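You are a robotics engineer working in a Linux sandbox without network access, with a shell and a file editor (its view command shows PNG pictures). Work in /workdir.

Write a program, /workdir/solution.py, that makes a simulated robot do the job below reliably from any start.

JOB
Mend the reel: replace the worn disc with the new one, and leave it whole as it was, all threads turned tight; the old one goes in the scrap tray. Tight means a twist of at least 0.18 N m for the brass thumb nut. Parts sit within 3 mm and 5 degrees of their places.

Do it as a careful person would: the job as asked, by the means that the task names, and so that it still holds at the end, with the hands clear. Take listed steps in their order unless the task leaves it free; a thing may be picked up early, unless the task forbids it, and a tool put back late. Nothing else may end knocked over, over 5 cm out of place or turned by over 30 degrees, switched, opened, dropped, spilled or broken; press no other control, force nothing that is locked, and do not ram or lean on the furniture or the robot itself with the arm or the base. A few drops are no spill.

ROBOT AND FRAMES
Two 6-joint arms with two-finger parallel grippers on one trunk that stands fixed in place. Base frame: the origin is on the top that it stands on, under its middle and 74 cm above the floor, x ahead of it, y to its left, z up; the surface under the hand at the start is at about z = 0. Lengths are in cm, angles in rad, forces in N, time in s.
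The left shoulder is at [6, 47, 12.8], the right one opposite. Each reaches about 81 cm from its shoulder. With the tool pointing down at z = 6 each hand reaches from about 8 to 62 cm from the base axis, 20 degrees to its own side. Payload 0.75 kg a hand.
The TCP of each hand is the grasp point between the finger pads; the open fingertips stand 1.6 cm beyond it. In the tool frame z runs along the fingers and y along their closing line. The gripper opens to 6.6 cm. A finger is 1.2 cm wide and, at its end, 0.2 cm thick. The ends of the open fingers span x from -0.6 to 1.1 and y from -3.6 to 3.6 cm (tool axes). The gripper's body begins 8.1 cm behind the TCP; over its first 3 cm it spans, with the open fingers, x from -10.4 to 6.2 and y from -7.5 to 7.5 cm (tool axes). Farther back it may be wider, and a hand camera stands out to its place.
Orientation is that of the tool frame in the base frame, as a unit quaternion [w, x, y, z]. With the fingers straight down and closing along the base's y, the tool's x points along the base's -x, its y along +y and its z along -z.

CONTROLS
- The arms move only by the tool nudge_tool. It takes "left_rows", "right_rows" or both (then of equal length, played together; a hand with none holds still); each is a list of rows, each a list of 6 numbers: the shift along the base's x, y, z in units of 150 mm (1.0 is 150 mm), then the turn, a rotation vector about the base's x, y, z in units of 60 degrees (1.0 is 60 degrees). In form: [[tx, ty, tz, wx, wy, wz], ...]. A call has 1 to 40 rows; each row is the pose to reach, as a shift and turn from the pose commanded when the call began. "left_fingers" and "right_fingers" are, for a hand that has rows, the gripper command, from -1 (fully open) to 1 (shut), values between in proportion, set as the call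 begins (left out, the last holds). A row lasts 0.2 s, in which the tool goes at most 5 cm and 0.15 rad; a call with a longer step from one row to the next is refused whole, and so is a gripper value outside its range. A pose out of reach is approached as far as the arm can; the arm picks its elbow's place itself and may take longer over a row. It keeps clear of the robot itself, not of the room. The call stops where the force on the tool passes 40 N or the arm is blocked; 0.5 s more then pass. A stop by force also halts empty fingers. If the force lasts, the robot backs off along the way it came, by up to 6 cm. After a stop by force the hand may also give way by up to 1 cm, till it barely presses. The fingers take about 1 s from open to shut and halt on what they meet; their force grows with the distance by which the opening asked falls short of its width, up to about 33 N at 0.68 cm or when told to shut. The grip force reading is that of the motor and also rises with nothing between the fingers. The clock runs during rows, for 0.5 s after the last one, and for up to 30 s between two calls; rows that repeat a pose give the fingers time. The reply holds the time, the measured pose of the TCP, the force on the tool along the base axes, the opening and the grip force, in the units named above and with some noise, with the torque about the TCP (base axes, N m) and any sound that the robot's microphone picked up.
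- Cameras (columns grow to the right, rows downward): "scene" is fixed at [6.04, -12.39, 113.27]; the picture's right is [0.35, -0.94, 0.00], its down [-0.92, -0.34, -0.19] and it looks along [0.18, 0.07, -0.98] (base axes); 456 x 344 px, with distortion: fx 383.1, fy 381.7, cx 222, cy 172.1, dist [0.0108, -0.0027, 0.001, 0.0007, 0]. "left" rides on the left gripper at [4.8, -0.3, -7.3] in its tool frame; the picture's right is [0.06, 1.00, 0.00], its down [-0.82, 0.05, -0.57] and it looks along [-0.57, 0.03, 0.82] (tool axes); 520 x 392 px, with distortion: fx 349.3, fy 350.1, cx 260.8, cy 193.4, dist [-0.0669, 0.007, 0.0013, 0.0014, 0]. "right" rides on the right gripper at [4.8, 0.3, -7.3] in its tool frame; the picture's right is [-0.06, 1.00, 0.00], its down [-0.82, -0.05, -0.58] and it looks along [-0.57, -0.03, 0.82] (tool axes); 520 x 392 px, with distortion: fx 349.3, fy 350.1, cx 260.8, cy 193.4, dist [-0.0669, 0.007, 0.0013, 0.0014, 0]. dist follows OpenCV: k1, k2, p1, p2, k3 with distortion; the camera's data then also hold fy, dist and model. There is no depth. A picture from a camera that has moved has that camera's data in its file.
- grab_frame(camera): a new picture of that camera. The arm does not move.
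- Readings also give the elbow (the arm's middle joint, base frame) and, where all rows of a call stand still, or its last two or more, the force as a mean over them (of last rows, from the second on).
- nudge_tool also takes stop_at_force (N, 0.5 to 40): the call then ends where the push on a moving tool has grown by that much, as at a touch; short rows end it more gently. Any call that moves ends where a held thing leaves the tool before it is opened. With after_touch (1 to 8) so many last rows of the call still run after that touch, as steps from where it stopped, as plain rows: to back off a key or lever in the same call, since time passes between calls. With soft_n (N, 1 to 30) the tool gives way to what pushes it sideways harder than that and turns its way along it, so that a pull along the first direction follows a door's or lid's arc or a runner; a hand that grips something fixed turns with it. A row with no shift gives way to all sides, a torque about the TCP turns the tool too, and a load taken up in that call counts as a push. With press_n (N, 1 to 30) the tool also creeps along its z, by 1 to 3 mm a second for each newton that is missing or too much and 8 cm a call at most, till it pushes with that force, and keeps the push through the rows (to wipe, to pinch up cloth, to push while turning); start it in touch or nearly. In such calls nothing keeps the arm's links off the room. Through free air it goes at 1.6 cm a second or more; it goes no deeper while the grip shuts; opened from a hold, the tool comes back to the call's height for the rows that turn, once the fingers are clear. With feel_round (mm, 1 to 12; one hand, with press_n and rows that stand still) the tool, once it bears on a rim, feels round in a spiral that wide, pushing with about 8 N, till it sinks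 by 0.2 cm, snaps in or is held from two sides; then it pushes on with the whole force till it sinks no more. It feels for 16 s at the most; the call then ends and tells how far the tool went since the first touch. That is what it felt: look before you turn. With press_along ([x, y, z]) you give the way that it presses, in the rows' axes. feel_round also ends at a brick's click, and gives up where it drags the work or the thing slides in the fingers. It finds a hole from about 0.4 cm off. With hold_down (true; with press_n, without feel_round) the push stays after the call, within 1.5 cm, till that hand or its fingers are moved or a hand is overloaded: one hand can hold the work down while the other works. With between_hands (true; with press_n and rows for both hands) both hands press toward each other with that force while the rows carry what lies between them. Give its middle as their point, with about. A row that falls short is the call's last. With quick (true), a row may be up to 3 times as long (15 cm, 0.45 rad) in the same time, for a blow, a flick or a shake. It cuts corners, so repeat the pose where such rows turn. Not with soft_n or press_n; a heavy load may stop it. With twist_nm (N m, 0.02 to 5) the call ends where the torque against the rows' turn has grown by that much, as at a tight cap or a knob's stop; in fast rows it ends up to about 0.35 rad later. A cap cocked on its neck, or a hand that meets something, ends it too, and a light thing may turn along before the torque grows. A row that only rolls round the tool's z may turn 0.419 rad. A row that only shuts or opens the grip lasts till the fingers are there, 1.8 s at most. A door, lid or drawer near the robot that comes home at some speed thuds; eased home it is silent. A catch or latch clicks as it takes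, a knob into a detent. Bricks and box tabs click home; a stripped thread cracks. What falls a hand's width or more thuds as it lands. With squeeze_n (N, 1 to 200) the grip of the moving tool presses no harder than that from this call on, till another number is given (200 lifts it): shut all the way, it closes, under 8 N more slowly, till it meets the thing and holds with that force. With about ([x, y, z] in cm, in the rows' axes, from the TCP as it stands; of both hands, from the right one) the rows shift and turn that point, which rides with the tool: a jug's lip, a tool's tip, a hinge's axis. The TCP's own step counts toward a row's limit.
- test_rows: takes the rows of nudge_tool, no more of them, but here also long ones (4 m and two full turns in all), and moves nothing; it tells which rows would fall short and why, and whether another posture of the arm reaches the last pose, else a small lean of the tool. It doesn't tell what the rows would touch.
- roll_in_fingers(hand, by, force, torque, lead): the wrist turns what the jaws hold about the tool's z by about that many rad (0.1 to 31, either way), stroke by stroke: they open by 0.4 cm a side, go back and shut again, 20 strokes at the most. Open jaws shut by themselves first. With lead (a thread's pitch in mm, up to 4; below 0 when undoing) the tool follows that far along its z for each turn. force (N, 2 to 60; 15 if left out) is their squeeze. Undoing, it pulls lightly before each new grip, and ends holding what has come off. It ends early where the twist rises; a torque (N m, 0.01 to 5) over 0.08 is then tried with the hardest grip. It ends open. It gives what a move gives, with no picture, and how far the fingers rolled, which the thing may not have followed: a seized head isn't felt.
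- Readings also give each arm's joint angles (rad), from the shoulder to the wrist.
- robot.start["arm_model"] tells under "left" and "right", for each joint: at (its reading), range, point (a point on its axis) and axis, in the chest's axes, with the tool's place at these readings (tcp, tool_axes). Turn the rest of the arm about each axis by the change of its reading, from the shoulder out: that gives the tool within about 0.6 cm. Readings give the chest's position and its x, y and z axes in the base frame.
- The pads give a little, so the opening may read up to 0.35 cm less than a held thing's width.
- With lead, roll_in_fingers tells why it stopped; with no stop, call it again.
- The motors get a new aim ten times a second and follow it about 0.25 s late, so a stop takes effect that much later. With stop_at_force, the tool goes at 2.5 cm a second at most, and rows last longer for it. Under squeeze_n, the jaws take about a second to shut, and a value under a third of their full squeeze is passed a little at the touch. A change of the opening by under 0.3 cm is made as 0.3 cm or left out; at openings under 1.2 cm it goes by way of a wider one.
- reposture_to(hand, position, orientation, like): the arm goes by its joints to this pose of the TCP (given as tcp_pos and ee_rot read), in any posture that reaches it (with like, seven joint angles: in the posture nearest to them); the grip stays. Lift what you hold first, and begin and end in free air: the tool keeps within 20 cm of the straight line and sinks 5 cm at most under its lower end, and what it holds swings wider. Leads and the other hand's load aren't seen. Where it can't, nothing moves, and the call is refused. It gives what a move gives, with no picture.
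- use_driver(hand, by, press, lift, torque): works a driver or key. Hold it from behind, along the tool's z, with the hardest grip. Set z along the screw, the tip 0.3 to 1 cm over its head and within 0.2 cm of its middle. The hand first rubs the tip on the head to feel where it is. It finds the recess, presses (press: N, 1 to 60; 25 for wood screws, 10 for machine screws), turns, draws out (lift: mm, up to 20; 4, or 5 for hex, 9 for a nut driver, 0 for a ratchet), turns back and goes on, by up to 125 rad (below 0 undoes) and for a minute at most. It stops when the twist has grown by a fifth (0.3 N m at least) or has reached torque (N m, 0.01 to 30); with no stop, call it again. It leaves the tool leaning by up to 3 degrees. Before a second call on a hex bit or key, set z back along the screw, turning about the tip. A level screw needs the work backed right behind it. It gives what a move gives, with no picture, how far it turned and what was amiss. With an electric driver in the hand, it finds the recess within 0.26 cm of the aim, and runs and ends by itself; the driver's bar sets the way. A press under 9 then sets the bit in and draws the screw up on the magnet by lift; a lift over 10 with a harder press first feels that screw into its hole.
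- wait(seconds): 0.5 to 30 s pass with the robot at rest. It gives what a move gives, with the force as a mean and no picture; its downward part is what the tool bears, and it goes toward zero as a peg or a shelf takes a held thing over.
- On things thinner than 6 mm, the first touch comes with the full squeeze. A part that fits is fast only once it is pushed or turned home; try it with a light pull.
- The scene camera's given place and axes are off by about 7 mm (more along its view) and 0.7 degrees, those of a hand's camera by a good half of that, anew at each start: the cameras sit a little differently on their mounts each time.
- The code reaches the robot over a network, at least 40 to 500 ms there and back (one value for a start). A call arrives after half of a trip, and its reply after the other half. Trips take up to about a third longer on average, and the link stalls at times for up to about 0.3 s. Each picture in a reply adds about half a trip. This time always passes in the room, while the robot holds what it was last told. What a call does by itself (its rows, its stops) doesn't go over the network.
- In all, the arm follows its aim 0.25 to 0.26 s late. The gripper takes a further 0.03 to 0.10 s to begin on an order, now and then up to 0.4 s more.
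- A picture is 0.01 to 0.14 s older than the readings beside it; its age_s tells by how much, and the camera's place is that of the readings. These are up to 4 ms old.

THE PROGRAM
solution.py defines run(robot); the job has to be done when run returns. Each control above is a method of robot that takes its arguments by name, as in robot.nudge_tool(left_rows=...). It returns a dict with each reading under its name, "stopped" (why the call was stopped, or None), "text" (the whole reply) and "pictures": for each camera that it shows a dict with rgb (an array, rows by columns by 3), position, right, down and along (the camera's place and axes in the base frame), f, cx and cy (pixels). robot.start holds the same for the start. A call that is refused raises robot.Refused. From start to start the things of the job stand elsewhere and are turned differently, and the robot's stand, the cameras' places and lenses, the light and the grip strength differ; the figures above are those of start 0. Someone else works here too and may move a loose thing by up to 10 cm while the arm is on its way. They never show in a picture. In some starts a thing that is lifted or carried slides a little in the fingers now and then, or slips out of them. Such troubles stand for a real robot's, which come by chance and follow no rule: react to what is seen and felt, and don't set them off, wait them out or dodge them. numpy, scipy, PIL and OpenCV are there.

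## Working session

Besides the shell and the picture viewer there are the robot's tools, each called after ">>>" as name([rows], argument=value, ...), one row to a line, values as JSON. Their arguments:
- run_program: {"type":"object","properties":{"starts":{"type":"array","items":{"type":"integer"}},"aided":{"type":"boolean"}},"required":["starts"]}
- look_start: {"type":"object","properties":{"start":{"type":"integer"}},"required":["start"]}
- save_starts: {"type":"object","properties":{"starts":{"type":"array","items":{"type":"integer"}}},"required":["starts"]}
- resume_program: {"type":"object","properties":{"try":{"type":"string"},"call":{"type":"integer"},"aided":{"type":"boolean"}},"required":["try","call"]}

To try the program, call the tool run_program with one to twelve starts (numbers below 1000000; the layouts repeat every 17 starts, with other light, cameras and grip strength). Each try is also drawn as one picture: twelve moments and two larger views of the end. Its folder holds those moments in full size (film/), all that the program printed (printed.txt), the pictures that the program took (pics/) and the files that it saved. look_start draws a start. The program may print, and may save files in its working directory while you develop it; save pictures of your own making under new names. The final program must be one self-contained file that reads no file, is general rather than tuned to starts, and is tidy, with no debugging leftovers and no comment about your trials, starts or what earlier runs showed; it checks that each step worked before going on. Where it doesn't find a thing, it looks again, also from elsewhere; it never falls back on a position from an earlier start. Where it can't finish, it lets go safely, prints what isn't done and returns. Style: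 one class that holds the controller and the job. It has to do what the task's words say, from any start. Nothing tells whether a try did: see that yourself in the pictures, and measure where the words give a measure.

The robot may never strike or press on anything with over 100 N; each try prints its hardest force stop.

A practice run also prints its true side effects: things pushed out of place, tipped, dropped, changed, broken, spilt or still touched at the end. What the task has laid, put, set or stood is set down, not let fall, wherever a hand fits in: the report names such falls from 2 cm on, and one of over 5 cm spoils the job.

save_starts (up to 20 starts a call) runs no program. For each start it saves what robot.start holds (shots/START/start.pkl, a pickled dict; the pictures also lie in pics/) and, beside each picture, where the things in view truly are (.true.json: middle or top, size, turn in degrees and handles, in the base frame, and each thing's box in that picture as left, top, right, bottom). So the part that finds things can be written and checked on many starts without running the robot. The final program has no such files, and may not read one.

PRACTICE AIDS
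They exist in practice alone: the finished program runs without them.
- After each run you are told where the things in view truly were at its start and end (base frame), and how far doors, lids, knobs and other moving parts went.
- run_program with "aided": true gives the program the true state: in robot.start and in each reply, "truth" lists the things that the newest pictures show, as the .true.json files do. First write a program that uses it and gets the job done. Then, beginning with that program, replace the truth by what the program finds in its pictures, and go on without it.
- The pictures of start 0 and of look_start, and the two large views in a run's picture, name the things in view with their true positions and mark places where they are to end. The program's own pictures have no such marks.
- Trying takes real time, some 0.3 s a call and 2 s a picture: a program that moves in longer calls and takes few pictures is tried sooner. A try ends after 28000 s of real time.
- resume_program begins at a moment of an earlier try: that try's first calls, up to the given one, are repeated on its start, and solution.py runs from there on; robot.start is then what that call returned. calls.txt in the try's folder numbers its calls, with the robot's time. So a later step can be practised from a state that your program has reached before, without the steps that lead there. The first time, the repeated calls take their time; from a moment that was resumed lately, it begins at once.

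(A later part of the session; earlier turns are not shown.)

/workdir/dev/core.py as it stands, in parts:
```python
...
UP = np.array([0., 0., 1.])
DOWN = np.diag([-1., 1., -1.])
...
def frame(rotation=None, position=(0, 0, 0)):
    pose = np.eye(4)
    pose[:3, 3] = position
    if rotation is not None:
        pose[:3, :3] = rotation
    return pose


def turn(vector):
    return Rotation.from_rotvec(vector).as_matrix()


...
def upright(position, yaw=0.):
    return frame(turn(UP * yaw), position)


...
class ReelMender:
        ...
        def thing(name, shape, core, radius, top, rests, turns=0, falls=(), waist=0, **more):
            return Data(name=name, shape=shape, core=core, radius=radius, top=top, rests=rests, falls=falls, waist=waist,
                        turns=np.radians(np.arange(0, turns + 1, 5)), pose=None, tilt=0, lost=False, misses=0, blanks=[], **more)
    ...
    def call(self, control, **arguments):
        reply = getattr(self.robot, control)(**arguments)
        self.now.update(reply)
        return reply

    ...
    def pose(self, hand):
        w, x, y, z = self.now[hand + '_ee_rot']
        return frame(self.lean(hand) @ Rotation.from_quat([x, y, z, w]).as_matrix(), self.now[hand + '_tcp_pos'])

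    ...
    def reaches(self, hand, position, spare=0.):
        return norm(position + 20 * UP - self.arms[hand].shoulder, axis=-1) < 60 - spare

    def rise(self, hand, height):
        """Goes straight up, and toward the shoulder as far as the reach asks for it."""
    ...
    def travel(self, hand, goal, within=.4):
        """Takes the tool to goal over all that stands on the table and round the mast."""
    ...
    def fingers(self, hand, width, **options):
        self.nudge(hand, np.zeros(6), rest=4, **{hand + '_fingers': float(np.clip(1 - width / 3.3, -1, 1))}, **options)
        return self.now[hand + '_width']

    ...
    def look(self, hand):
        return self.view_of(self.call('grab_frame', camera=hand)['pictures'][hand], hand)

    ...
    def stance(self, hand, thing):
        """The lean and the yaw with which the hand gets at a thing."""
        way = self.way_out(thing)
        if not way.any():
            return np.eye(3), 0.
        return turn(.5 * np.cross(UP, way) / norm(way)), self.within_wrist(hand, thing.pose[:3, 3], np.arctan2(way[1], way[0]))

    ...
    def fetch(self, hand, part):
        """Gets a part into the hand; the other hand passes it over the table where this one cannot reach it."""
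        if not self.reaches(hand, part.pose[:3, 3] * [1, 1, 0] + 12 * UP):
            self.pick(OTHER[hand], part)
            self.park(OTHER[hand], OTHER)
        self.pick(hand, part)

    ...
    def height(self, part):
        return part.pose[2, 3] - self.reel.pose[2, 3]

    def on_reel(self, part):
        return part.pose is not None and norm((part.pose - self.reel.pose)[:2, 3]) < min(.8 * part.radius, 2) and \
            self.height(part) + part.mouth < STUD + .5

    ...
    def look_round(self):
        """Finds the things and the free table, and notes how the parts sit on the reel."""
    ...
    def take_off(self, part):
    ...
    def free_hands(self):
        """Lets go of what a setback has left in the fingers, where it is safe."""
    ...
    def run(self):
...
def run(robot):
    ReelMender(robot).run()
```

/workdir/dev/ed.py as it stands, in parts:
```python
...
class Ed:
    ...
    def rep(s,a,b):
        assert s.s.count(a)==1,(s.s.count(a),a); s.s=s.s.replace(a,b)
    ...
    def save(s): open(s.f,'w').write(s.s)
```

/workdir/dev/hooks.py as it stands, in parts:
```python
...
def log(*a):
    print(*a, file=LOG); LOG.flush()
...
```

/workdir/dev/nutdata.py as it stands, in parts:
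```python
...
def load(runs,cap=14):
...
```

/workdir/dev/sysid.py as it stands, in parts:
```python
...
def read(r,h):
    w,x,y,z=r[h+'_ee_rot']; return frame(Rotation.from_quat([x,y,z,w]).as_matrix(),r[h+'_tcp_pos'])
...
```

```bash
cd /workdir && sed -n 780,1131p dev/core.py
```

```text
            choices = [(yaw_of(part.pose), downhill, downhill) for downhill in (0, .4, .7)[part.misses % 3:]]
        elif part is self.spool and not best_yaw:
            choices = [(yaw_of(part.pose), 0, 0)]
        else:
            choices = [(best_yaw + yaw, 0, .1 * abs(yaw - half_turn(part.misses))) for yaw in np.arange(-6, 7) * .26]
        grasps = []
        for yaw, downhill, cost in choices:
            rotation = lean @ turn(UP * self.within_wrist(hand, place, yaw))
            tool = frame(rotation, apply(part.pose, (downhill, 0, waist))) @ frame(DOWN, grip)
            rise = self.hindrance(tool, part.gape, part)
            grasps.append((cost + 2 * rise, shifted(tool, min(rise, .7 if part.tilt else .3) * UP)))
        return min(grasps, key=lambda grasp: grasp[0])[1]

    def pick(self, hand, part):
        """Takes a part from where it lies and lifts it clear."""
        astray = self.astray(part)
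        self.sight(hand, part)
        if self.astray(part) and not astray:
            raise RuntimeError(f'the {part.name} has to be put straight first')
        if part is self.new and 1.5 < part.pose[2, 3] < 2.7:
            self.block.pose = upright(part.pose[:3, 3] * [1, 1, 0])
        goal = self.grasp_of(hand, part)
        lift = STUD + .7 - part.seat if self.on_reel(part) else 2.
        self.fingers(hand, part.gape)
        if norm(self.miss(hand, goal)[3:]) > .3 and not self.on_reel(part):
            self.rise(hand, CRUISE)
            self.go(hand, shifted(goal, max(3, CRUISE - goal[2, 3]) * UP), 1)
        self.go(hand, shifted(goal, max(3 if astray else 2, self.hindrance(goal, part.gape, part, .5)) * UP), .15)
        if self.slide(hand, shifted(goal, .3 * UP), .4, force=9) > .3:
            part.misses += 1
            raise RuntimeError(f'the fingers do not get down round the {part.name}')
        self.go(hand, goal, .12)
        self.grip(hand, part)
        if self.slide(hand, shifted(self.pose(hand), lift * UP), .5, .1, 20) > .3:
            raise RuntimeError(f'the {part.name} does not come up')

    def set_down(self, hand, position, yaw=0.):
        """Lowers the held part until something bears it; tells whether that is at about the height of position."""
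        part = self.arms[hand].part
        swing = part.radius * np.sin(part.tilt) / 2
        self.go(hand, self.holding_at(hand, position + (1.8 + swing) * UP, yaw))
        return .1 < self.slide(hand, self.holding_at(hand, position - 1.3 * UP, yaw), slack=.2) < 2.4 + swing

    def park(self, hand, hands=None):
        """Puts the held part on the table where the hands can get it."""
        part, askew = self.arms[hand].part, self.arms[hand].askew
        for _ in range(3):
            place = self.free_place(part, hands or [hand], askew)
            self.travel(hand, self.holding_at(hand, place + 6 * UP))
            if not askew:
                self.in_hand(hand)
            if self.set_down(hand, place):
                part.pose = upright(place) if askew else part.pose
                return self.release(hand, 2)
            self.taken.append((place, 8))
        raise RuntimeError(f'the {part.name} found no rest on the table')

    def fetch(self, hand, part):
        """Gets a part into the hand; the other hand passes it over the table where this one cannot reach it."""
        if not self.reaches(hand, part.pose[:3, 3] * [1, 1, 0] + 12 * UP):
            self.pick(OTHER[hand], part)
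            self.park(OTHER[hand], OTHER)
        self.pick(hand, part)

    # ---- the nut ----

    def wind(self, angle=None):
        """Turns the right wrist to that reading, or else back to where the camera looks ahead."""
        joints = self.now['right_joint angles']
        self.roll('right', (joints[0] if angle is None else angle) - joints[6])

    def take_hold(self, height, squeeze=None):
        """Grips the nut on its stud, where its foot is at that height."""
        self.nut.pose = shifted(self.reel.pose, height * UP)
        self.go('right', self.tool_at(self.nut.pose[:3, 3] + UP * self.nut.grip[2], yaw_of(self.pose('right'))), .14)
        self.grip('right', self.nut, squeeze)

    def comes_off(self):
        """Pulls lightly at the held nut; lifts it clear if it follows, and lets it back if the thread holds it."""
        start, force = self.pose('right')[2, 3], self.now['right_wrist_force'][2]
        up, pulled = np.r_[UP, 0, 0, 0], np.zeros(6)
        for pull in (.3 * up + 1.5 * self.lead('right', up), .4 * up, .5 * up, .5 * up):
            self.nudge('right', pull, rest=2)
            pulled += pull
            if self.pose('right')[2, 3] > start + .7:
                self.rise('right', start + 2.3)
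                self.wind()
                self.arms['right'].held = inv(self.tool_at(self.nut.grip))
                return True
            if self.now['right_wrist_force'][2] < force - 10:
                break
        self.nudge('right', -pulled)
        return False

    def unscrew(self):
        self.sight('right', self.reel)
        self.go('right', self.tool_at(self.reel.pose[:3, 3] + 13.5 * UP))
        self.fingers('right', self.nut.gape)
        height = np.clip(self.height(self.nut), self.nut.seat, STUD)
        self.tight = False
        for _ in range(14):
            self.wind(STROKE / 2)
            self.take_hold(height)
            self.roll('right', -STROKE)
            height = min(STUD, height + PITCH * STROKE / 2 / np.pi)
            if height > STUD - .25 and self.comes_off():
                return
            self.release('right')
        raise RuntimeError('the nut does not come off')

    def twist_of_step(self):
        return self.roll('right', .04, rest=6)['right_wrist_torque'][2]

    def tighten(self, height):
        """Turns the nut on by small steps in the hardest grip; returns the twist reached beyond the wrist's friction."""
        self.wind(-1)
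        friction = np.mean([self.twist_of_step() for _ in range(5)][1:])
        self.take_hold(height)
        twists, reached = [0.], 0.
        while reached < TIGHT + .04 and len(twists) < 15:
            twists.append(self.twist_of_step() - friction)
            reached = max(reached, np.mean(twists[-2:]))
        return reached

    def screw(self):
        """Runs the nut down in a light grip until it bears, and tightens it."""
        self.fingers('right', self.nut.gape)
        height = np.clip(self.height(self.nut), self.nut.seat, STUD - .1)
        for stroke in range(12):
            self.wind(-STROKE / 2)
            self.take_hold(height, 12)
            if stroke == 0:
                self.nudge('right', np.r_[-.3 * UP, 0, 0, 0], rest=1)
            bears = self.roll('right', STROKE, .2, twist_nm=.1)['stopped']
            if stroke == 0 and self.comes_off():
                raise RuntimeError('the nut has not caught the thread')
            height = max(self.nut.seat, height - PITCH * STROKE / 2 / np.pi)
            self.release('right')
            if bears or stroke > 7:
                if self.tighten(height) > TIGHT:
                    self.tight = True
                    return self.check('right', self.nut)
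                self.release('right')
        self.nut.lost = True
        raise RuntimeError('the nut does not draw tight')

    # ---- the job ----

    def height(self, part):
        return part.pose[2, 3] - self.reel.pose[2, 3]

    def on_reel(self, part):
        return part.pose is not None and norm((part.pose - self.reel.pose)[:2, 3]) < min(.8 * part.radius, 2) and \
            self.height(part) + part.mouth < STUD + .5

    def stack(self):
        """The parts on the spindle, from the bottom up."""
        return [part for part in self.parts if self.on_reel(part)]

    def seated(self, part):
        if part is self.spool and abs(half_turn(yaw_of(part.pose) - yaw_of(self.reel.pose) - self.spool_yaw)) > .06:
            return False
        off = abs(self.height(part) - part.seat)
        return (not self.tight or off < .55) if part is self.nut else off < .4

    def scrapped(self):
        return (abs(apply(inv(self.tray.pose), self.worn.pose[:3, 3])) < [3, 4, 1.5]).all()

    def astray(self, part):
        """Tells whether the part lies tipped over, or where it is hard to get at, or on top of something else."""
        if part is self.worn and self.scrapped():
            return False
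        on_top = part.core is not DISC and self.height(part) > 1.4 and not self.on_reel(part)
        return part.tilt > 0 or self.way_out(part).any() or on_top

    def look_round(self):
        """Finds the things and the free table, and notes how the parts sit on the reel."""
        for hand in OTHER:
            self.rise(hand, 33)
        views = [self.survey(hand, y) for hand, y in SURVEY]
        self.map_table(views)
        for thing in (self.reel, self.new, self.tray):
            self.find(thing, views)
        self.block.pose = upright(self.new.pose[:3, 3] * [1, 1, 0])
        self.stock_reel()
        view = self.sight('right', self.reel)
        self.reel.turns = (0,)
        self.stock_reel()
        pose = self.search(view, SPOOL + KNOBS, self.spool.pose, 0, turns=self.spool.turns)[0].pose
        self.spool.pose = upright(pose[:3, 3], yaw_of(self.fit(view, SPOOL + KNOBS, pose, [.1, .1, .1, .01, .01, .1]).pose))
        self.spool_yaw = yaw_of(self.spool.pose) - yaw_of(self.reel.pose)

    def stock_reel(self):
        for part in (self.worn, self.spool, self.nut):
            part.pose = shifted(self.reel.pose, part.seat * UP)

    def thread(self, part):
        """Leads the held part's hole onto the spindle and down it."""
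        def at(height):
            yaw = yaw_of(self.reel.pose) + self.spool_yaw - yaw_of(frame(DOWN) @ self.arms['right'].held)
            return self.holding_at('right', self.reel.pose[:3, 3] + height * UP, half_turn(yaw) * (part is self.spool))
        rim = STUD - part.mouth
        self.travel('right', at(STUD + 1.6))
        view = self.in_hand('right')
        if part is not self.spool and not self.measure(view, self.reel, 1):
            raise RuntimeError('the spindle is not to be seen')
        self.go('right', at(rim + 1.6), .08, 6)
        if part is self.nut:
            for _ in range(3):
                if .5 < self.slide('right', at(rim - 1)) < 1.5:
                    self.in_hand('right')
                    if part.pose[2, 2] > np.cos(.09) and norm((part.pose - self.reel.pose)[:2, 3]) < .3:
                        return
                self.slide('right', at(rim + 1), .4, force=15)
            raise RuntimeError('the nut does not settle on the stud')
        if self.slide('right', at(rim - .8)):
            self.nudge('right', np.zeros(6), rest=2, press_n=5, feel_round=4)
        aside = self.miss('right', at(0))[:3] * [-1, -1, 0]
        self.slide('right', shifted(at(part.seat + .8), aside), .4, .1, 10)
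        if not .5 < self.slide('right', shifted(at(part.seat - 1), aside), slack=.15) < 1.5:
            raise RuntimeError(f'the {part.name} does not go down the spindle')

    def check(self, hand, part):
        """Lets go of the part and measures from above how it lies."""
        self.release(hand, 3 if self.on_reel(part) else 2.8)
        part.lost = True
        self.rise(hand, 13 if self.on_reel(part) else 8)
        self.fingers(hand, 6.6)
        if self.on_reel(part):
            self.go(hand, self.tool_at(self.reel.pose[:3, 3] + 13.5 * UP))
        view = self.look(hand)
        if self.on_reel(part):
            self.measure(view, self.reel, 1)
        if part is self.nut:
            self.measure(view, self.spool, .4)
        if not self.measure(view, part, 1.4):
            raise RuntimeError(f'the {part.name} is not where it was put')

    def put_on(self, part):
        self.fetch('right', part)
        self.thread(part)
        self.check('right', part)

    def take_off(self, part):
        if part is self.worn:
            return self.scrap()
        if part is self.nut:
            self.unscrew()
        else:
            self.pick('right', part)
        self.park('right')

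    def hand_for(self, thing):
        x, y, _ = thing.pose[:3, 3]
        return 'right' if self.reaches('right', np.array([x, y, 13])) and (x > 10 or y < 0) else 'left'

    def scrap(self):
        hand = self.hand_for(self.tray)
        self.sight(hand, self.tray)
        self.fetch(hand, self.worn)
        place, yaw = apply(self.tray.pose, (0, 0, .4)), np.clip(half_turn(yaw_of(self.tray.pose)), -.6, .6)
        self.travel(hand, self.holding_at(hand, place + 4.5 * UP, yaw))
        view = self.in_hand(hand)
        tones, shown = self.tones(view, apply(self.tray.pose, np.vstack([ring(3.6, .4), ring(2.8, .4)])))
        if self.is_red(tones[shown]).mean() < .8 or not self.set_down(hand, place, yaw):
            raise RuntimeError('the scrap tray is not under the hand')
        self.check(hand, self.worn)

    def clear_away(self, part):
        """Moves a dropped part to the bare table; one that has tipped over is turned toward upright on the way."""
        hand = self.hand_for(part)
        self.pick(hand, part)
        self.park(hand)
        self.sight(hand, part)

    def free_hands(self):
        """Lets go of what a setback has left in the fingers, where it is safe."""
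        for hand, arm in self.arms.items():
            if arm.part and self.on_reel(arm.part) and \
                    (not self.comes_off() if arm.part is self.nut else self.seated(arm.part)):
                self.release(hand)
            elif arm.part:
                self.slide(hand, shifted(self.pose(hand), UP * max(1, STUD + .7 - self.height(arm.part))), .5, .1, 20)
                self.park(hand)
            if self.now[hand + '_width'] < 6:
                self.fingers(hand, min(6.6, self.now[hand + '_width'] + 1))
                self.rise(hand, 13)
                self.fingers(hand, 6.6)
        if abs(yaw_of(self.pose('right'))) > 1.6:
            self.wind()

    def step(self):
        """Does the next thing that the state of the parts asks for; tells whether the job is done."""
        if self.spool_yaw is None:
            self.look_round()
        wanted, stack = self.parts[1:], self.stack()
        lost = [part for part in self.parts if part.lost]
        astray = [part for part in self.parts[::-1] if self.astray(part)]
        if lost:
            self.find(lost[0])
            self.sight(self.hand_for(lost[0]), lost[0])
        elif astray:
            self.clear_away(astray[0])
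        elif not all(part is due and self.seated(part) for part, due in zip(stack, wanted)):
            self.take_off(stack[-1])
        elif not self.scrapped():
            self.scrap()
        elif len(stack) < len(wanted):
            self.put_on(wanted[len(stack)])
        elif not self.tight:
            self.screw()
        else:
            return True
        return False

    def undone(self):
        if self.spool_yaw is None:
            return ['the whole job']
        jobs = [(self.scrapped(), 'the worn disc is not in the scrap tray'), (self.tight, 'the nut is not tight')]
        jobs += [(self.on_reel(part) and self.seated(part), f'the {part.name} is not in its place') for part in self.parts[1:]]
        return [words for done, words in jobs if not done]

    def run(self):
        setbacks, clear = [], True
        for _ in range(45):
            try:
                if not clear:
                    self.free_hands()
                    clear = True
                if self.step():
                    break
            except (RuntimeError, self.robot.Refused) as error:
                print('Setback:', error)
                clear = False
                setbacks.append(str(error).split(':')[0])
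                if setbacks.count(setbacks[-1]) > (2 if 'stopped' in setbacks[-1] else 5):
                    break
            except LookupError as error:
                print('Giving up:', error)
                break
        for leave in [self.free_hands] + [lambda hand=hand: self.stand_by(hand) for hand in OTHER]:
            try:
                leave()
            except (RuntimeError, LookupError, self.robot.Refused) as error:
                print('Setback:', error)
        undone = self.undone()
        print('Not done: ' + '; '.join(undone) if undone else 'The reel is mended.')


def run(robot):
    ReelMender(robot).run()
```

```bash
cd /workdir && cat dev/hooks.py; echo ------; cat dev/full.py; echo ------; cat dev/e11.py; echo -----; cat dev/e12.py; echo ----; cat dev/ed.py; cat dev/l.sh dev/ctx.sh
```

```text
# ======== development only ========
import pickle, traceback, time, functools
np.set_printoptions(precision=2, suppress=True, linewidth=200)
def deg(x): return np.r_[x[:3], np.degrees(x[3:])]
class Recorder:
    def __init__(s, robot):
        s.r = robot; s.start = robot.start; s.Refused = robot.Refused; s.calls = []
    def __getattr__(s, name):
        def f(**kw):
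            try: rep = getattr(s.r, name)(**kw)
            except s.r.Refused as e:
                s.calls.append((name, kw, 'REFUSED ' + str(e))); raise
            s.calls.append((name, kw, rep)); return rep
        return f
LOG = open('log.txt', 'w')
def log(*a):
    print(*a, file=LOG); LOG.flush()
def short(a): return a.name if hasattr(a, 'name') else str(a) if isinstance(a, (str, float, int)) else '.'
class DevMender(ReelMender):
    shots = 0; states = {}
    def n(s): return len(s.robot.calls)
    def state(s, tag, h='right'):
        l = s.now
        log('#%d' % s.n(), tag, '| t', l['t'], 'p', l[h + '_tcp_pos'], 'yaw %.1f' % np.degrees(yaw_of(s.pose(h))), 'F', l[h + '_wrist_force'], 'T', l[h + '_wrist_torque'], 'q6', l[h + '_joint angles'][6], 'w', l[h + '_width'], 'gf', l[h + '_gripper_force'], s.tr(s.arms[h].part))
    def call(s, control, **kw):
        rep = super().call(control, **kw)
        keys = ('t:', 'left', 'right', 'chest', 'taken', 'truth', 'stops so far')
        extra = [l for l in rep['text'].split('\n') if not l.startswith(keys)]
        if extra: log('#%d' % s.n(), '!', control, extra)
        if control == 'grab_frame': s.states[s.n()] = {h: (a.lean, a.mount) for h, a in s.arms.items()}
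        return rep
    def go(s, hand, goal, *a, **kw):
        n = s.n(); super().go(hand, goal, *a, **kw)
        if s.n() > n: log('#%d' % s.n(), '  go', hand[0], goal[:3, 3], 'n', s.n() - n, 'miss', deg(gap(goal, s.pose(hand))))
    def slide(s, hand, goal, *a, **kw):
        n = s.n(); r = super().slide(hand, goal, *a, **kw)
        P = [c[2] for c in s.robot.calls[n:]]
        log('#%d' % s.n(), '  slide', hand[0], goal[:3, 3], 'left %.2f' % r, 'F', s.now[hand + '_wrist_force'], s.tr(s.arms[hand].part))
        log('      ~', ' '.join('%d,%d,%d/%.0f' % (*np.round((p[hand + '_tcp_pos'] - goal[:3, 3]) * 100), p[hand + '_wrist_force'][2]) for p in P))
        return r
    def look(s, hand):
        v = super().look(hand); v.n = s.n(); return v
    def fit(s, view, shape, pose, doubt):
        r = super().fit(view, shape, pose, doubt)
        if getattr(s, 'quiet', 0) or (r.match < .75 and not isinstance(shape, list)) or r.match < .35: return r
        log('#%d' % view.n, '  fit', len(shape) if isinstance(shape, list) else 'T%d' % np.degrees(np.arccos(shape.lie[2, 2])), r.pose[:3, 3], 'yaw %.1f' % np.degrees(yaw_of(r.pose)), 'z', np.degrees(r.pose[:2, 2]).round(1), 'm %.2f s %.2f' % (r.match, r.seen))
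        im = view.rgb[:, :, ::-1].astype(np.uint8).copy(); T = inv(view.camera) @ r.pose
        uv = s.project(view, apply(T, s.outline(shape, inv(T)[:3, 3])[0]))
        for (u, v), ok in zip(uv, s.in_sight(view, uv)):
            if ok: im[int(round(v)), int(round(u))] = (0, 255, 0); im[int(round(v)), int(round(u)) + 1] = (0, 255, 0)
        s.shots += 1; cv2.imwrite('fit_%03d_%03d.jpg' % (view.n, s.shots), im, [cv2.IMWRITE_JPEG_QUALITY, 93])
        return r
    def spot(s, view, thing):
        s.quiet = 1
        try: r = super().spot(view, thing)
        finally: s.quiet = 0
        if r[0]: log('#%d' % view.n, '  spot', thing.name, '%.2f' % r[0], r[1][:3, 3])
        return r
    def measure(s, view, thing, span):
        r = super().measure(view, thing, span)
        log('#%d' % view.n, '  meas', thing.name, r, thing.pose[:3, 3], 'yaw %.0f tilt %.0f' % (np.degrees(yaw_of(thing.pose)), np.degrees(thing.tilt)), s.tr(thing)); return r
    def grasp_of(s, hand, part):
        g = super().grasp_of(hand, part)
        log('#%d' % s.n(), '  grasp', part.name, g[:3, 3] - part.pose[:3, 3], 'yaw %.0f' % np.degrees(yaw_of(g)), 'hind %.2f' % s.hindrance(g, part.gape, part)); return g
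    def twist_of_step(s):
        r = super().twist_of_step(); t = s.truth('nut'); s.tw = getattr(s, 'tw', '') + ' %.2f/%d' % (r, t['yaw'] if t else 0); return r
    def tighten(s, height):
        s.tw = ''; r = super().tighten(height); log('#%d' % s.n(), '  tighten %.2f:' % r, s.tw); return r
    def truth(s, name):
        for t in s.now.get('truth', []):
            if t['name'] == name or t['name'].endswith(' ' + name): return t
    def tr(s, part):
        t = part and s.truth(part.name)
        return 'TRUE %s yaw %s tilt %s' % (t['centre'], t['yaw'], t['tilt']) if t else ''
    def in_hand(s, hand):
        v = super().in_hand(hand); H = s.arms[hand].held
        log('#%d' % s.n(), '  held', H[:3, 3], 'tilt', np.degrees(H[:2, 2]).round(1), s.tr(s.arms[hand].part)); return v
def traced(name):
    def f(s, *a, **kw):
        log('#%d' % s.n(), '>', name, *map(short, a), 't', s.now['t'])
        try: return getattr(ReelMender, name)(s, *a, **kw)
        except (RuntimeError, LookupError) as e:
            if not getattr(e, 'told', 0): log('#%d' % s.n(), '! SETBACK in', name, e); e.told = 1
            raise
    setattr(DevMender, name, f)
for name in 'find sight pick park unscrew screw thread put_on scrap free_hands check clear_away'.split():
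    if hasattr(ReelMender, name): traced(name)
def run(robot):
    rec = Recorder(robot); m = DevMender(rec)
    try: script(m)
    except Exception: log(traceback.format_exc()); raise
    finally:
        pickle.dump((rec.start, rec.calls, m.arms, m.states), open('rec.pkl', 'wb'))
------
def script(m): m.run()
------
class Done(Exception): pass
def script(m):
    m.look_round(); m.take_off(m.nut)
    def stop(part): raise Done
    m.take_off = stop
    step = m.step; cnt = [0]
    def counted():
        cnt[0] += 1
        if cnt[0] > 12: raise LookupError('test limit')
        return step()
    m.step = counted
    flips = 0
    for k in range(5):
        try:
            m.fetch('right', m.nut)
            m.nut.tilt = 1; place = m.free_place(m.nut, ['right']); m.nut.tilt = 0
            m.travel('right', m.holding_at('right', place + (10 + k * .4) * UP))
            m.arms['right'].part = None; m.nut.lost = True; m.nut.pose = upright(place)
            m.fingers('right', 6.6); m.call('wait', seconds=2)
        except RuntimeError as e:
            print('own', e); place = m.pose('right')[:3, 3] * [1, 1, 0]; m.free_hands()
        m.go('right', m.tool_at(place + 16 * UP), 1); m.look('right')
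        print('drop', place, m.tr(m.nut), 't', m.now['t']); log('!!! DROP', m.tr(m.nut))
        flips += 'tilt 0' not in m.tr(m.nut); cnt[0] = 0
        try: m.run(); return
        except Done: print('  recovered', m.tr(m.nut), m.nut.pose[:3, 3], 't', m.now['t'], 'steps', cnt[0])
        if flips > 1: return
-----
def script(m):
    rng = np.random.default_rng(int(abs(m.now['right_tcp_pos'][0] * 1000 + m.now['left_tcp_pos'][1] * 100)))
    plan = {'worn disc': 1, 'new disc': 1, 'spool': int(rng.integers(1, 3))}; seen = {}
    go = m.go
    def go2(hand, goal, *a, **kw):
        part = m.arms[hand].part; here = m.pose(hand)
        if part and norm((goal - here)[:2, 3]) > 7:
            seen[part.name] = seen.get(part.name, 0) + 1
            if seen[part.name] == plan.get(part.name):
                f = rng.uniform(0, 1); go(hand, shifted(here, f * (goal - here)[:3, 3]), 2)
                part.lost, m.arms[hand].part = True, None
                m.fingers(hand, part.width + 1.5); m.call('wait', seconds=1.5); m.look(hand)
                print('drop', part.name, '%.2f' % f, part.pose[:3, 3], m.tr(part), 't', m.now['t']); log('!!! DROP', part.name, m.tr(part))
                raise RuntimeError('test drop ' + part.name)
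        go(hand, goal, *a, **kw)
    m.go = go2
    def stop(): raise LookupError('test ends before the screwing')
    put_on = m.put_on
    m.put_on = lambda part: stop() if part is m.nut else put_on(part)
    m.run()
----
import re
class Ed:
    def __init__(s,f='/workdir/dev/core.py'): s.f=f; s.s=open(f).read()
    def rep(s,a,b):
        assert s.s.count(a)==1,(s.s.count(a),a); s.s=s.s.replace(a,b)
    def method(s,name,new):
        m=re.search(r'    def %s\(self.*?(?=\n    def |\n    # ----|\n    @static|\n\ndef |\Z)'%name,s.s,re.S); assert m,name
        s.s=s.s[:m.start()]+(new.strip('\n')+'\n' if new else '')+s.s[m.end()+(0 if new else 1):]
    def save(s): open(s.f,'w').write(s.s)
#!/bin/bash
# show the log of the newest run
d=$(ls -d /workdir/runs/*_start${1:-*} | sort | tail -1); echo $d; sed 's/  */ /g; s/\[ /[/g; s/ \]/]/g' $d/log.txt
#!/bin/bash
# context of the first setback(s): run dir, lines before, lines after, count
sed 's/  */ /g; s/\[ /[/g; s/ \]/]/g; s/TRUE//' $1/log.txt | grep -m${4:-1} -B${2:-8} -A${3:-6} "SETB" | cut -c1-210
```

```bash
cd /workdir && ls runs/028_start15 && ls shots | head -30 && cat runs/028_start15/printed.txt | tail -20; cat > dev/t2.py <<'E'
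import pickle,glob,numpy as np
for d in sorted(glob.glob('runs/01[678]_*')+glob.glob('runs/028_*')):
    try: st,calls,_,_=pickle.load(open(d+'/rec.pkl','rb'))
    except Exception as e: print(d,e); continue
    first={};last={}
    for c in [st]+[c[2] for c in calls if isinstance(c[2],dict)][:60]:
        for t in c.get('truth',[]):
            first.setdefault(t['name'],t.get('centre')); last[t['name']]=t.get('centre')
    k=[n for n in first if 'new' in n][0]
    tr=[n for n in first if 'tray' in n][0]
    print(d[5:],first[k],last[k] if last[k]!=first[k] else '',first[tr])
E
python dev/t2.py 2>&1 | sort -k2 | awk '!s[$2 $3]++' | head -40
```

```text
calls.txt
film
film.png
fit_020_001.jpg
fit_020_002.jpg
fit_020_003.jpg
fit_022_004.jpg
fit_022_005.jpg
fit_022_006.jpg
fit_022_007.jpg
fit_026_008.jpg
fit_026_009.jpg
fit_026_010.jpg
fit_029_011.jpg
fit_082_012.jpg
fit_082_013.jpg
fit_082_014.jpg
fit_082_015.jpg
fit_100_016.jpg
fit_100_017.jpg
fit_100_018.jpg
fit_103_019.jpg
fit_103_020.jpg
fit_103_021.jpg
fit_129_022.jpg
fit_129_023.jpg
fit_129_024.jpg
fit_129_025.jpg
fit_150_026.jpg
fit_150_027.jpg
fit_150_028.jpg
fit_150_029.jpg
fit_150_030.jpg
fit_150_031.jpg
fit_153_032.jpg
fit_153_033.jpg
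fit_153_034.jpg
fit_153_035.jpg
fit_153_036.jpg
fit_158_037.jpg
fit_158_038.jpg
fit_160_039.jpg
fit_186_040.jpg
fit_186_041.jpg
fit_186_042.jpg
fit_186_043.jpg
fit_206_044.jpg
fit_210_045.jpg
fit_213_046.jpg
fit_237_047.jpg
fit_237_048.jpg
fit_237_049.jpg
fit_237_050.jpg
fit_237_051.jpg
fit_277_052.jpg
fit_277_053.jpg
fit_281_054.jpg
fit_281_055.jpg
fit_281_056.jpg
fit_283_057.jpg
fit_283_058.jpg
fit_283_059.jpg
fit_304_060.jpg
fit_304_061.jpg
fit_304_062.jpg
fit_304_063.jpg
fit_335_064.jpg
fit_335_065.jpg
fit_335_066.jpg
fit_335_067.jpg
fit_339_068.jpg
fit_341_069.jpg
log.txt
pics
printed.txt
rec.pkl
solution.py
0
1
10
11
12
13
14
15
16
2
3
4
5
6
7
8
9
Setback: the nut slipped out of the fingers
Setback: the right hand did not get to [-0. -6. 12.]
Setback: the right hand did not get to [ 0. -6. 11.]
Setback: the right hand did not get to [ 0. -6. 11.]
Setback: the right hand did not get to [ 0. -6. 12.]
Setback: the right hand did not get to [ 0. -6. 12.]
Setback: the right hand did not get to [ 0. -6. 11.]
Setback: the right hand did not get to [ 0. -6. 11.]
Setback: the right hand did not get to [ 0. -6. 11.]
Setback: the right hand did not get to [ 0. -6. 11.]
Not done: the nut is not tight; the nut is not in its place
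016_start9 [10.8, 1.8, 2.7]  [23.4, 16.7, 1.4]
018_start18 [10.8, 6.0, 2.7]  [3.6, 24.2, 1.4]
016_start7 [12.0, -10.9, 2.7]  [28.1, -15.2, 1.4]
018_start21 [12.8, -1.2, 2.7]  [1.5, 18.1, 1.4]
016_start11 [14.7, -14.4, 2.7]  [26.6, 11.8, 1.4]
016_start13 [15.3, -5.2, 2.7]  [30.3, -8.6, 1.4]
018_start33 [15.7, 0.5, 2.7]  [-0.2, 23.0, 1.4]
016_start3 [19.2, 4.4, 2.7]  [2.7, 24.8, 1.4]
018_start17 [19.9, 4.8, 2.7]  [19.7, 27.4, 1.4]
016_start14 [23.5, -14.4, 2.7]  [22.1, 11.6, 1.4]
016_start2 [26.7, -1.9, 2.7]  [17.7, 14.1, 1.4]
016_start8 [27.2, -1.1, 2.7]  [28.7, -18.6, 1.4]
016_start15 [28.2, -0.8, 2.7]  [21.5, -12.8, 1.4]
016_start12 [28.9, 9.5, 2.7]  [32.0, 22.2, 1.4]
016_start10 [29.2, 0.5, 2.7]  [9.6, 21.2, 1.4]
018_start22 [36.0, -5.0, 2.7]  [32.9, -17.6, 1.4]
016_start6 [36.2, -4.7, 2.7]  [21.7, 21.6, 1.4]
```

```bash
cd /workdir/dev && cat > t.py <<'E'
from ed import Ed
e=Ed()
e.rep("        count, labels, stats, _ = cv2.connectedComponentsWithStats(np.uint8(paper))\n","        labels, stats = cv2.connectedComponentsWithStats(np.uint8(paper))[1:3]\n")
e.rep("cramped = near and thing.falls and not self.on_reel(thing)","cramped = near and thing.falls and self.height(thing) < 1.4")
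e.save()
E
python t.py
cat > e14.py <<'E'
class Done(Exception): pass
def script(m):
    rng = np.random.default_rng(int(abs(m.now['right_tcp_pos'][0] * 1000 + m.now['left_tcp_pos'][1] * 100)))
    m.look_round(); m.take_off(m.nut)
    def stop(part): raise Done
    m.take_off = stop
    step = m.step; cnt = [0]
    def counted():
        cnt[0] += 1
        if cnt[0] > 12: raise LookupError('test limit')
        return step()
    m.step = counted
    places = [np.array([rng.uniform(2, 8), rng.uniform(-9, -6), 0]), np.array([rng.uniform(8, 16), rng.uniform(-36, -32), 0]), np.array([rng.uniform(7, 9), rng.uniform(-3, 6), 0])]
    if len(m.leaflet):
        ok = m.leaflet[m.reaches('right', m.leaflet + 14 * UP)]
        if len(ok): places.insert(1, ok[np.argsort(ok[:, 0])[len(ok) // 10]] + [-rng.uniform(0, 2), 0, 0])
    for place in places:
        if min(norm((t.pose[:3, 3] - place)[:2]) - t.radius for t in (m.reel, m.tray, m.block)) < 1.5: print('skip', place); continue
        try:
            m.fetch('right', m.nut)
            keep = m.nut.pose; m.nut.pose = upright(place); lean, yaw = m.stance('right', m.nut); m.nut.pose = keep
            m.travel('right', frame(lean @ turn(UP * yaw), place + 4 * UP) @ frame(DOWN, (0, 0, 2)))
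            m.arms['right'].part = None; m.nut.lost = True; m.nut.pose = upright(place)
            m.fingers('right', 6.6); m.call('wait', seconds=2)
        except RuntimeError as e:
            print('own', e); m.free_hands()
        m.rise('right', 14); m.look('right')
        print('drop', place, m.tr(m.nut), 't', m.now['t']); log('!!! DROP', m.tr(m.nut))
        cnt[0] = 0
        try: m.run(); return
        except Done: print('  recovered', m.tr(m.nut), m.nut.pose[:3, 3], 't', m.now['t'], 'steps', cnt[0])
E
cd .. && cat dev/core.py dev/hooks.py dev/e14.py > solution.py && python -c "import ast;ast.parse(open('solution.py').read())"
```

```text
(no output)
```

>>> run_program(starts=[0,2,6,12,15,10], aided=true)

```text
start 0: the program ran to its end; ended at 623 s after 379 calls; force stops 0; side effects: none; picture: runs/030_start0/film.png
truly, at the start (base frame, cm): new disc middle [19.9, 4.8, 2.7], turned -99.0 degrees; walnut spool middle [28.0, -17.0, 6.1], turned -90.0 degrees; brass thumb nut middle [28.0, -17.0, 8.9], turned -90.0 degrees; scrap top [19.7, 27.4, 0.4], turned -63.0 degrees; spares block middle [19.9, 4.8, 1.6], turned -99.0 degrees; scrap tray middle [19.7, 27.4, 1.4], turned -63.0 degrees; reel leaflet middle [63.9, -28.1, 13.3], turned -88.0 degrees
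truly, at the end (base frame, cm): new disc middle [19.9, 4.8, 2.7], turned -99.0 degrees; walnut spool middle [28.0, -17.0, 6.1], turned -90.0 degrees; brass thumb nut middle [21.9, 15.2, 0.9], turned -67.0 degrees; spares block middle [19.9, 4.8, 1.6], turned -99.0 degrees; scrap tray middle [19.7, 27.4, 1.4], turned -63.0 degrees
drop [ 4.35 -7.74  0.  ] TRUE [4.2, -8.4, 0.9] yaw -137.0 tilt 0 t 247.7
  recovered TRUE [29.0, -30.5, 0.9] yaw -77.0 tilt 0 [ 28.8  -30.16   0.22] t 345.5 steps 3
drop [  9.93 -32.79   0.  ] TRUE [10.8, -33.7, 0.9] yaw -3.0 tilt 0 t 393.0
  recovered TRUE [28.9, -30.7, 0.9] yaw -76.0 tilt 0 [ 28.72 -30.26   0.24] t 469.8 steps 3
drop [7.94 0.35 0.  ] TRUE [7.7, -0.3, 0.9] yaw -75.0 tilt 0 t 520.2
  recovered TRUE [21.9, 15.2, 0.9] yaw -67.0 tilt 0 [21.75 14.55  0.14] t 623.0 steps 3

start 2: the program ran to its end; ended at 578 s after 321 calls; force stops 0; side effects: none; picture: runs/030_start2/film.png
truly, at the start (base frame, cm): new disc middle [26.7, -1.9, 2.7], turned -108.0 degrees; walnut spool middle [23.0, -32.0, 6.1], turned -90.0 degrees; brass thumb nut middle [23.0, -32.0, 8.9], turned -90.0 degrees; scrap top [17.7, 14.1, 0.4], turned -113.0 degrees; reel leaflet middle [57.4, -36.4, 13.3], turned -71.0 degrees; reel grease can middle [68.5, 45.0, 2.5], turned -14.0 degrees; spool of line middle [66.5, 35.0, 3.0], turned 0.0 degrees
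truly, at the end (base frame, cm): walnut spool middle [23.0, -32.0, 6.1], turned -90.0 degrees; brass thumb nut middle [24.2, -15.2, 0.9], turned 148.0 degrees; scrap top [17.7, 14.1, 0.4], turned -113.0 degrees; spares block middle [26.7, -1.9, 1.6], turned -108.0 degrees; scrap tray middle [17.7, 14.1, 1.4], turned -113.0 degrees; reel leaflet middle [57.4, -36.4, 13.3], turned -71.0 degrees
drop [ 3.84 -9.    0.  ] TRUE [1.7, -6.0, 1.5] yaw -170.0 tilt 148 t 252.2
  recovered TRUE [25.2, -15.1, 0.9] yaw 124.0 tilt 0 [ 25.08 -15.16   0.14] t 342.1 steps 3
skip [ 13.71 -35.95   0.  ]
drop [ 8.72 -1.4   0.  ] TRUE [7.3, -1.2, 1.3] yaw 116.0 tilt 50 t 389.4
  recovered TRUE [24.2, -15.2, 0.9] yaw 148.0 tilt 0 [ 24.03 -15.33   0.15] t 577.2 steps 4

start 6: the program ran to its end; ended at 798 s after 386 calls; force stops 0; side effects: none; picture: runs/030_start6/film.png
truly, at the start (base frame, cm): new disc middle [36.2, -4.7, 2.7], turned -91.0 degrees; walnut spool middle [28.0, -27.0, 6.1], turned -90.0 degrees; brass thumb nut middle [28.0, -27.0, 8.9], turned -90.0 degrees; scrap top [21.7, 21.6, 0.4], turned -117.0 degrees; reel leaflet middle [51.6, -40.6, 13.3], turned -87.0 degrees; scrap tray middle [21.7, 21.6, 1.4], turned -117.0 degrees; spares block middle [36.2, -4.7, 1.6], turned -91.0 degrees
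truly, at the end (base frame, cm): new disc middle [36.2, -4.7, 2.7], turned -91.0 degrees; walnut spool middle [28.0, -27.0, 6.1], turned -90.0 degrees; brass thumb nut middle [17.9, -12.2, 0.9], turned 132.0 degrees; scrap top [21.7, 21.6, 0.4], turned -117.0 degrees; spares block middle [36.2, -4.7, 1.6], turned -91.0 degrees; scrap tray middle [21.7, 21.6, 1.4], turned -117.0 degrees; reel leaflet middle [51.6, -40.6, 13.3], turned -87.0 degrees
drop [ 3.35 -6.49  0.  ] TRUE [3.7, -6.3, 0.9] yaw -116.0 tilt 0 t 239.5
Setback: the nut was not where it had been
Setback: the nut was not where it had been
  recovered TRUE [18.3, -11.7, 0.9] yaw 161.0 tilt 0 [ 18.12 -11.77   0.1 ] t 552.2 steps 5
drop [ 12.99 -32.77   0.  ] TRUE [13.3, -33.0, 0.9] yaw -119.0 tilt 0 t 600.0
  recovered TRUE [17.8, -12.4, 0.9] yaw 176.0 tilt 0 [ 17.69 -12.45   0.1 ] t 675.3 steps 3
drop [ 7.86 -0.29  0.  ] TRUE [7.6, -0.7, 0.9] yaw 128.0 tilt 0 t 721.2
  recovered TRUE [17.9, -12.2, 0.9] yaw 132.0 tilt 0 [ 17.72 -12.33   0.11] t 797.9 steps 3

start 12: the program ran to its end; ended at 509 s after 281 calls; force stops 7, the hardest at 66 N; side effects: none; picture: runs/030_start12/film.png
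truly, at the start (base frame, cm): new disc middle [28.9, 9.5, 2.7], turned -94.0 degrees; walnut spool middle [28.0, -27.0, 6.1], turned -90.0 degrees; brass thumb nut middle [28.0, -27.0, 8.9], turned -90.0 degrees; scrap top [32.0, 22.2, 0.4], turned -112.0 degrees; spares block middle [28.9, 9.5, 1.6], turned -94.0 degrees; scrap tray middle [32.0, 22.2, 1.4], turned -112.0 degrees; reel leaflet middle [63.4, -32.4, 13.3], turned -93.0 degrees
truly, at the end (base frame, cm): new disc middle [28.9, 9.5, 2.7], turned -94.0 degrees; walnut spool middle [28.0, -27.0, 6.1], turned -90.0 degrees; brass thumb nut middle [26.7, -9.9, 0.9], turned -33.0 degrees; scrap top [32.0, 22.2, 0.4], turned -112.0 degrees; scrap tray middle [32.0, 22.2, 1.4], turned -112.0 degrees; spares block middle [28.9, 9.5, 1.6], turned -94.0 degrees
drop [ 3.83 -7.42  0.  ] TRUE [3.2, -6.2, 1.3] yaw -134.0 tilt 50 t 270.3
Setback: the nut does not come up
Setback: the right hand did not get to [ 3. -5. 13.]
Setback: the right hand did not get to [ 3. -5. 13.]
Setback: the right hand did not get to [ 3. -5. 13.]
Setback: the right hand did not get to [ 3. -5. 13.]
Setback: the right hand did not get to [ 3. -5. 13.]
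Setback: the right hand did not get to [ 3. -5. 13.]
Not done: the worn disc is not in the scrap tray; the nut is not tight; the new disc is not in its place; the nut is not in its place

start 15: the program crashed; ended at 183 s after 81 calls; force stops 0; side effects: none; picture: runs/030_start15/film.png
truly, at the start (base frame, cm): new disc middle [28.2, -0.8, 2.7], turned -94.0 degrees; walnut spool middle [23.0, -32.0, 6.1], turned -90.0 degrees; brass thumb nut middle [23.0, -32.0, 8.9], turned -90.0 degrees; scrap top [21.5, -12.8, 0.4], turned 161.0 degrees; reel leaflet middle [55.0, -34.9, 13.3], turned -70.0 degrees; scrap tray middle [21.5, -12.8, 1.4], turned 161.0 degrees
truly, at the end (base frame, cm): new disc middle [28.2, -0.8, 2.7], turned -94.0 degrees; walnut spool middle [23.0, -32.0, 6.1], turned -90.0 degrees; brass thumb nut middle [7.0, -22.8, 0.9], turned -58.0 degrees; scrap top [21.5, -12.8, 0.4], turned 161.0 degrees; scrap tray middle [21.5, -12.8, 1.4], turned 161.0 degrees; spares block middle [28.2, -0.8, 1.6], turned -94.0 degrees
Traceback (most recent call last):
  File "solution.py", line 1222, in run
    try: script(m)
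         ~~~~~~^^^
  File "solution.py", line 1229, in script
    m.look_round(); m.take_off(m.nut)
                    ~~~~~~~~~~^^^^^^^
  File "solution.py", line 1030, in take_off
    self.park('right')
    ~~~~~~~~~^^^^^^^^^
  File "solution.py", line 1213, in f
    try: return getattr(ReelMender, name)(s, *a, **kw)
                ~~~~~~~~~~~~~~~~~~~~~~~~~^^^^^^^^^^^^^
  File "solution.py", line 828, in park
    self.travel(hand, self.holding_at(hand, place + 6 * UP))
    ~~~~~~~~~~~^^^^^^^^^^^^^^^^^^^^^^^^^^^^^^^^^^^^^^^^^^^^^
  File "solution.py", line 248, in travel
    self.go(hand, goal, within)
    ~~~~~~~^^^^^^^^^^^^^^^^^^^^
  File "solution.py", line 1165, in go
    n = s.n(); super().go(hand, goal, *a, **kw)
               ~~~~~~~~~~^^^^^^^^^^^^^^^^^^^^^^
  File "solution.py", line 210, in go
    stopped = self.nudge(hand, move, self.lead(hand, move), 2 if self.arms[hand].part else 3)['stopped']
              ~~~~~~~~~~^^^^^^^^^^^^^^^^^^^^^^^^^^^^^^^^^^^^^^^^^^^^^^^^^^^^^^^^^^^^^^^^^^^^^
  File "solution.py", line 197, in nudge
    raise RuntimeError(f'the {part.name} slipped out of the fingers')
RuntimeError: the nut slipped out of the fingers

start 10: the program ran to its end; ended at 952 s after 602 calls; force stops 0; side effects: none; picture: runs/030_start10/film.png
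truly, at the start (base frame, cm): new disc middle [29.2, 0.5, 2.7], turned -107.0 degrees; walnut spool middle [23.0, -22.0, 6.1], turned -90.0 degrees; brass thumb nut middle [23.0, -22.0, 8.9], turned -90.0 degrees; scrap top [9.6, 21.2, 0.4], turned -92.0 degrees; spares block middle [29.2, 0.5, 1.6], turned -107.0 degrees; reel leaflet middle [52.5, -37.9, 13.3], turned -74.0 degrees; scrap tray middle [9.6, 21.2, 1.4], turned -92.0 degrees
truly, at the end (base frame, cm): new disc middle [29.2, 0.5, 2.7], turned -107.0 degrees; walnut spool middle [23.0, -22.0, 6.1], turned -90.0 degrees; brass thumb nut middle [24.4, -8.0, 0.9], turned -52.0 degrees; scrap top [9.6, 21.2, 0.4], turned -92.0 degrees; spares block middle [29.2, 0.5, 1.6], turned -107.0 degrees; scrap tray middle [9.6, 21.2, 1.4], turned -92.0 degrees; reel leaflet middle [52.5, -37.9, 13.3], turned -74.0 degrees
drop [ 7.46 -8.68  0.  ] TRUE [10.4, -12.2, 0.9] yaw -142.0 tilt 180 t 259.0
  recovered TRUE [23.4, -7.1, 0.9] yaw -35.0 tilt 0 [22.58 -6.28  0.2 ] t 423.6 steps 4
drop [  8.86 -35.41   0.  ]  t 481.5
  recovered TRUE [25.7, -7.0, 0.9] yaw -58.0 tilt 0 [25.03 -6.19  0.19] t 804.6 steps 6
drop [ 8.13 -2.15  0.  ] TRUE [8.5, -3.3, 0.9] yaw -61.0 tilt 0 t 854.7
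  recovered TRUE [24.4, -8.0, 0.9] yaw -52.0 tilt 0 [23.64 -7.13  0.29] t 951.8 steps 3
```

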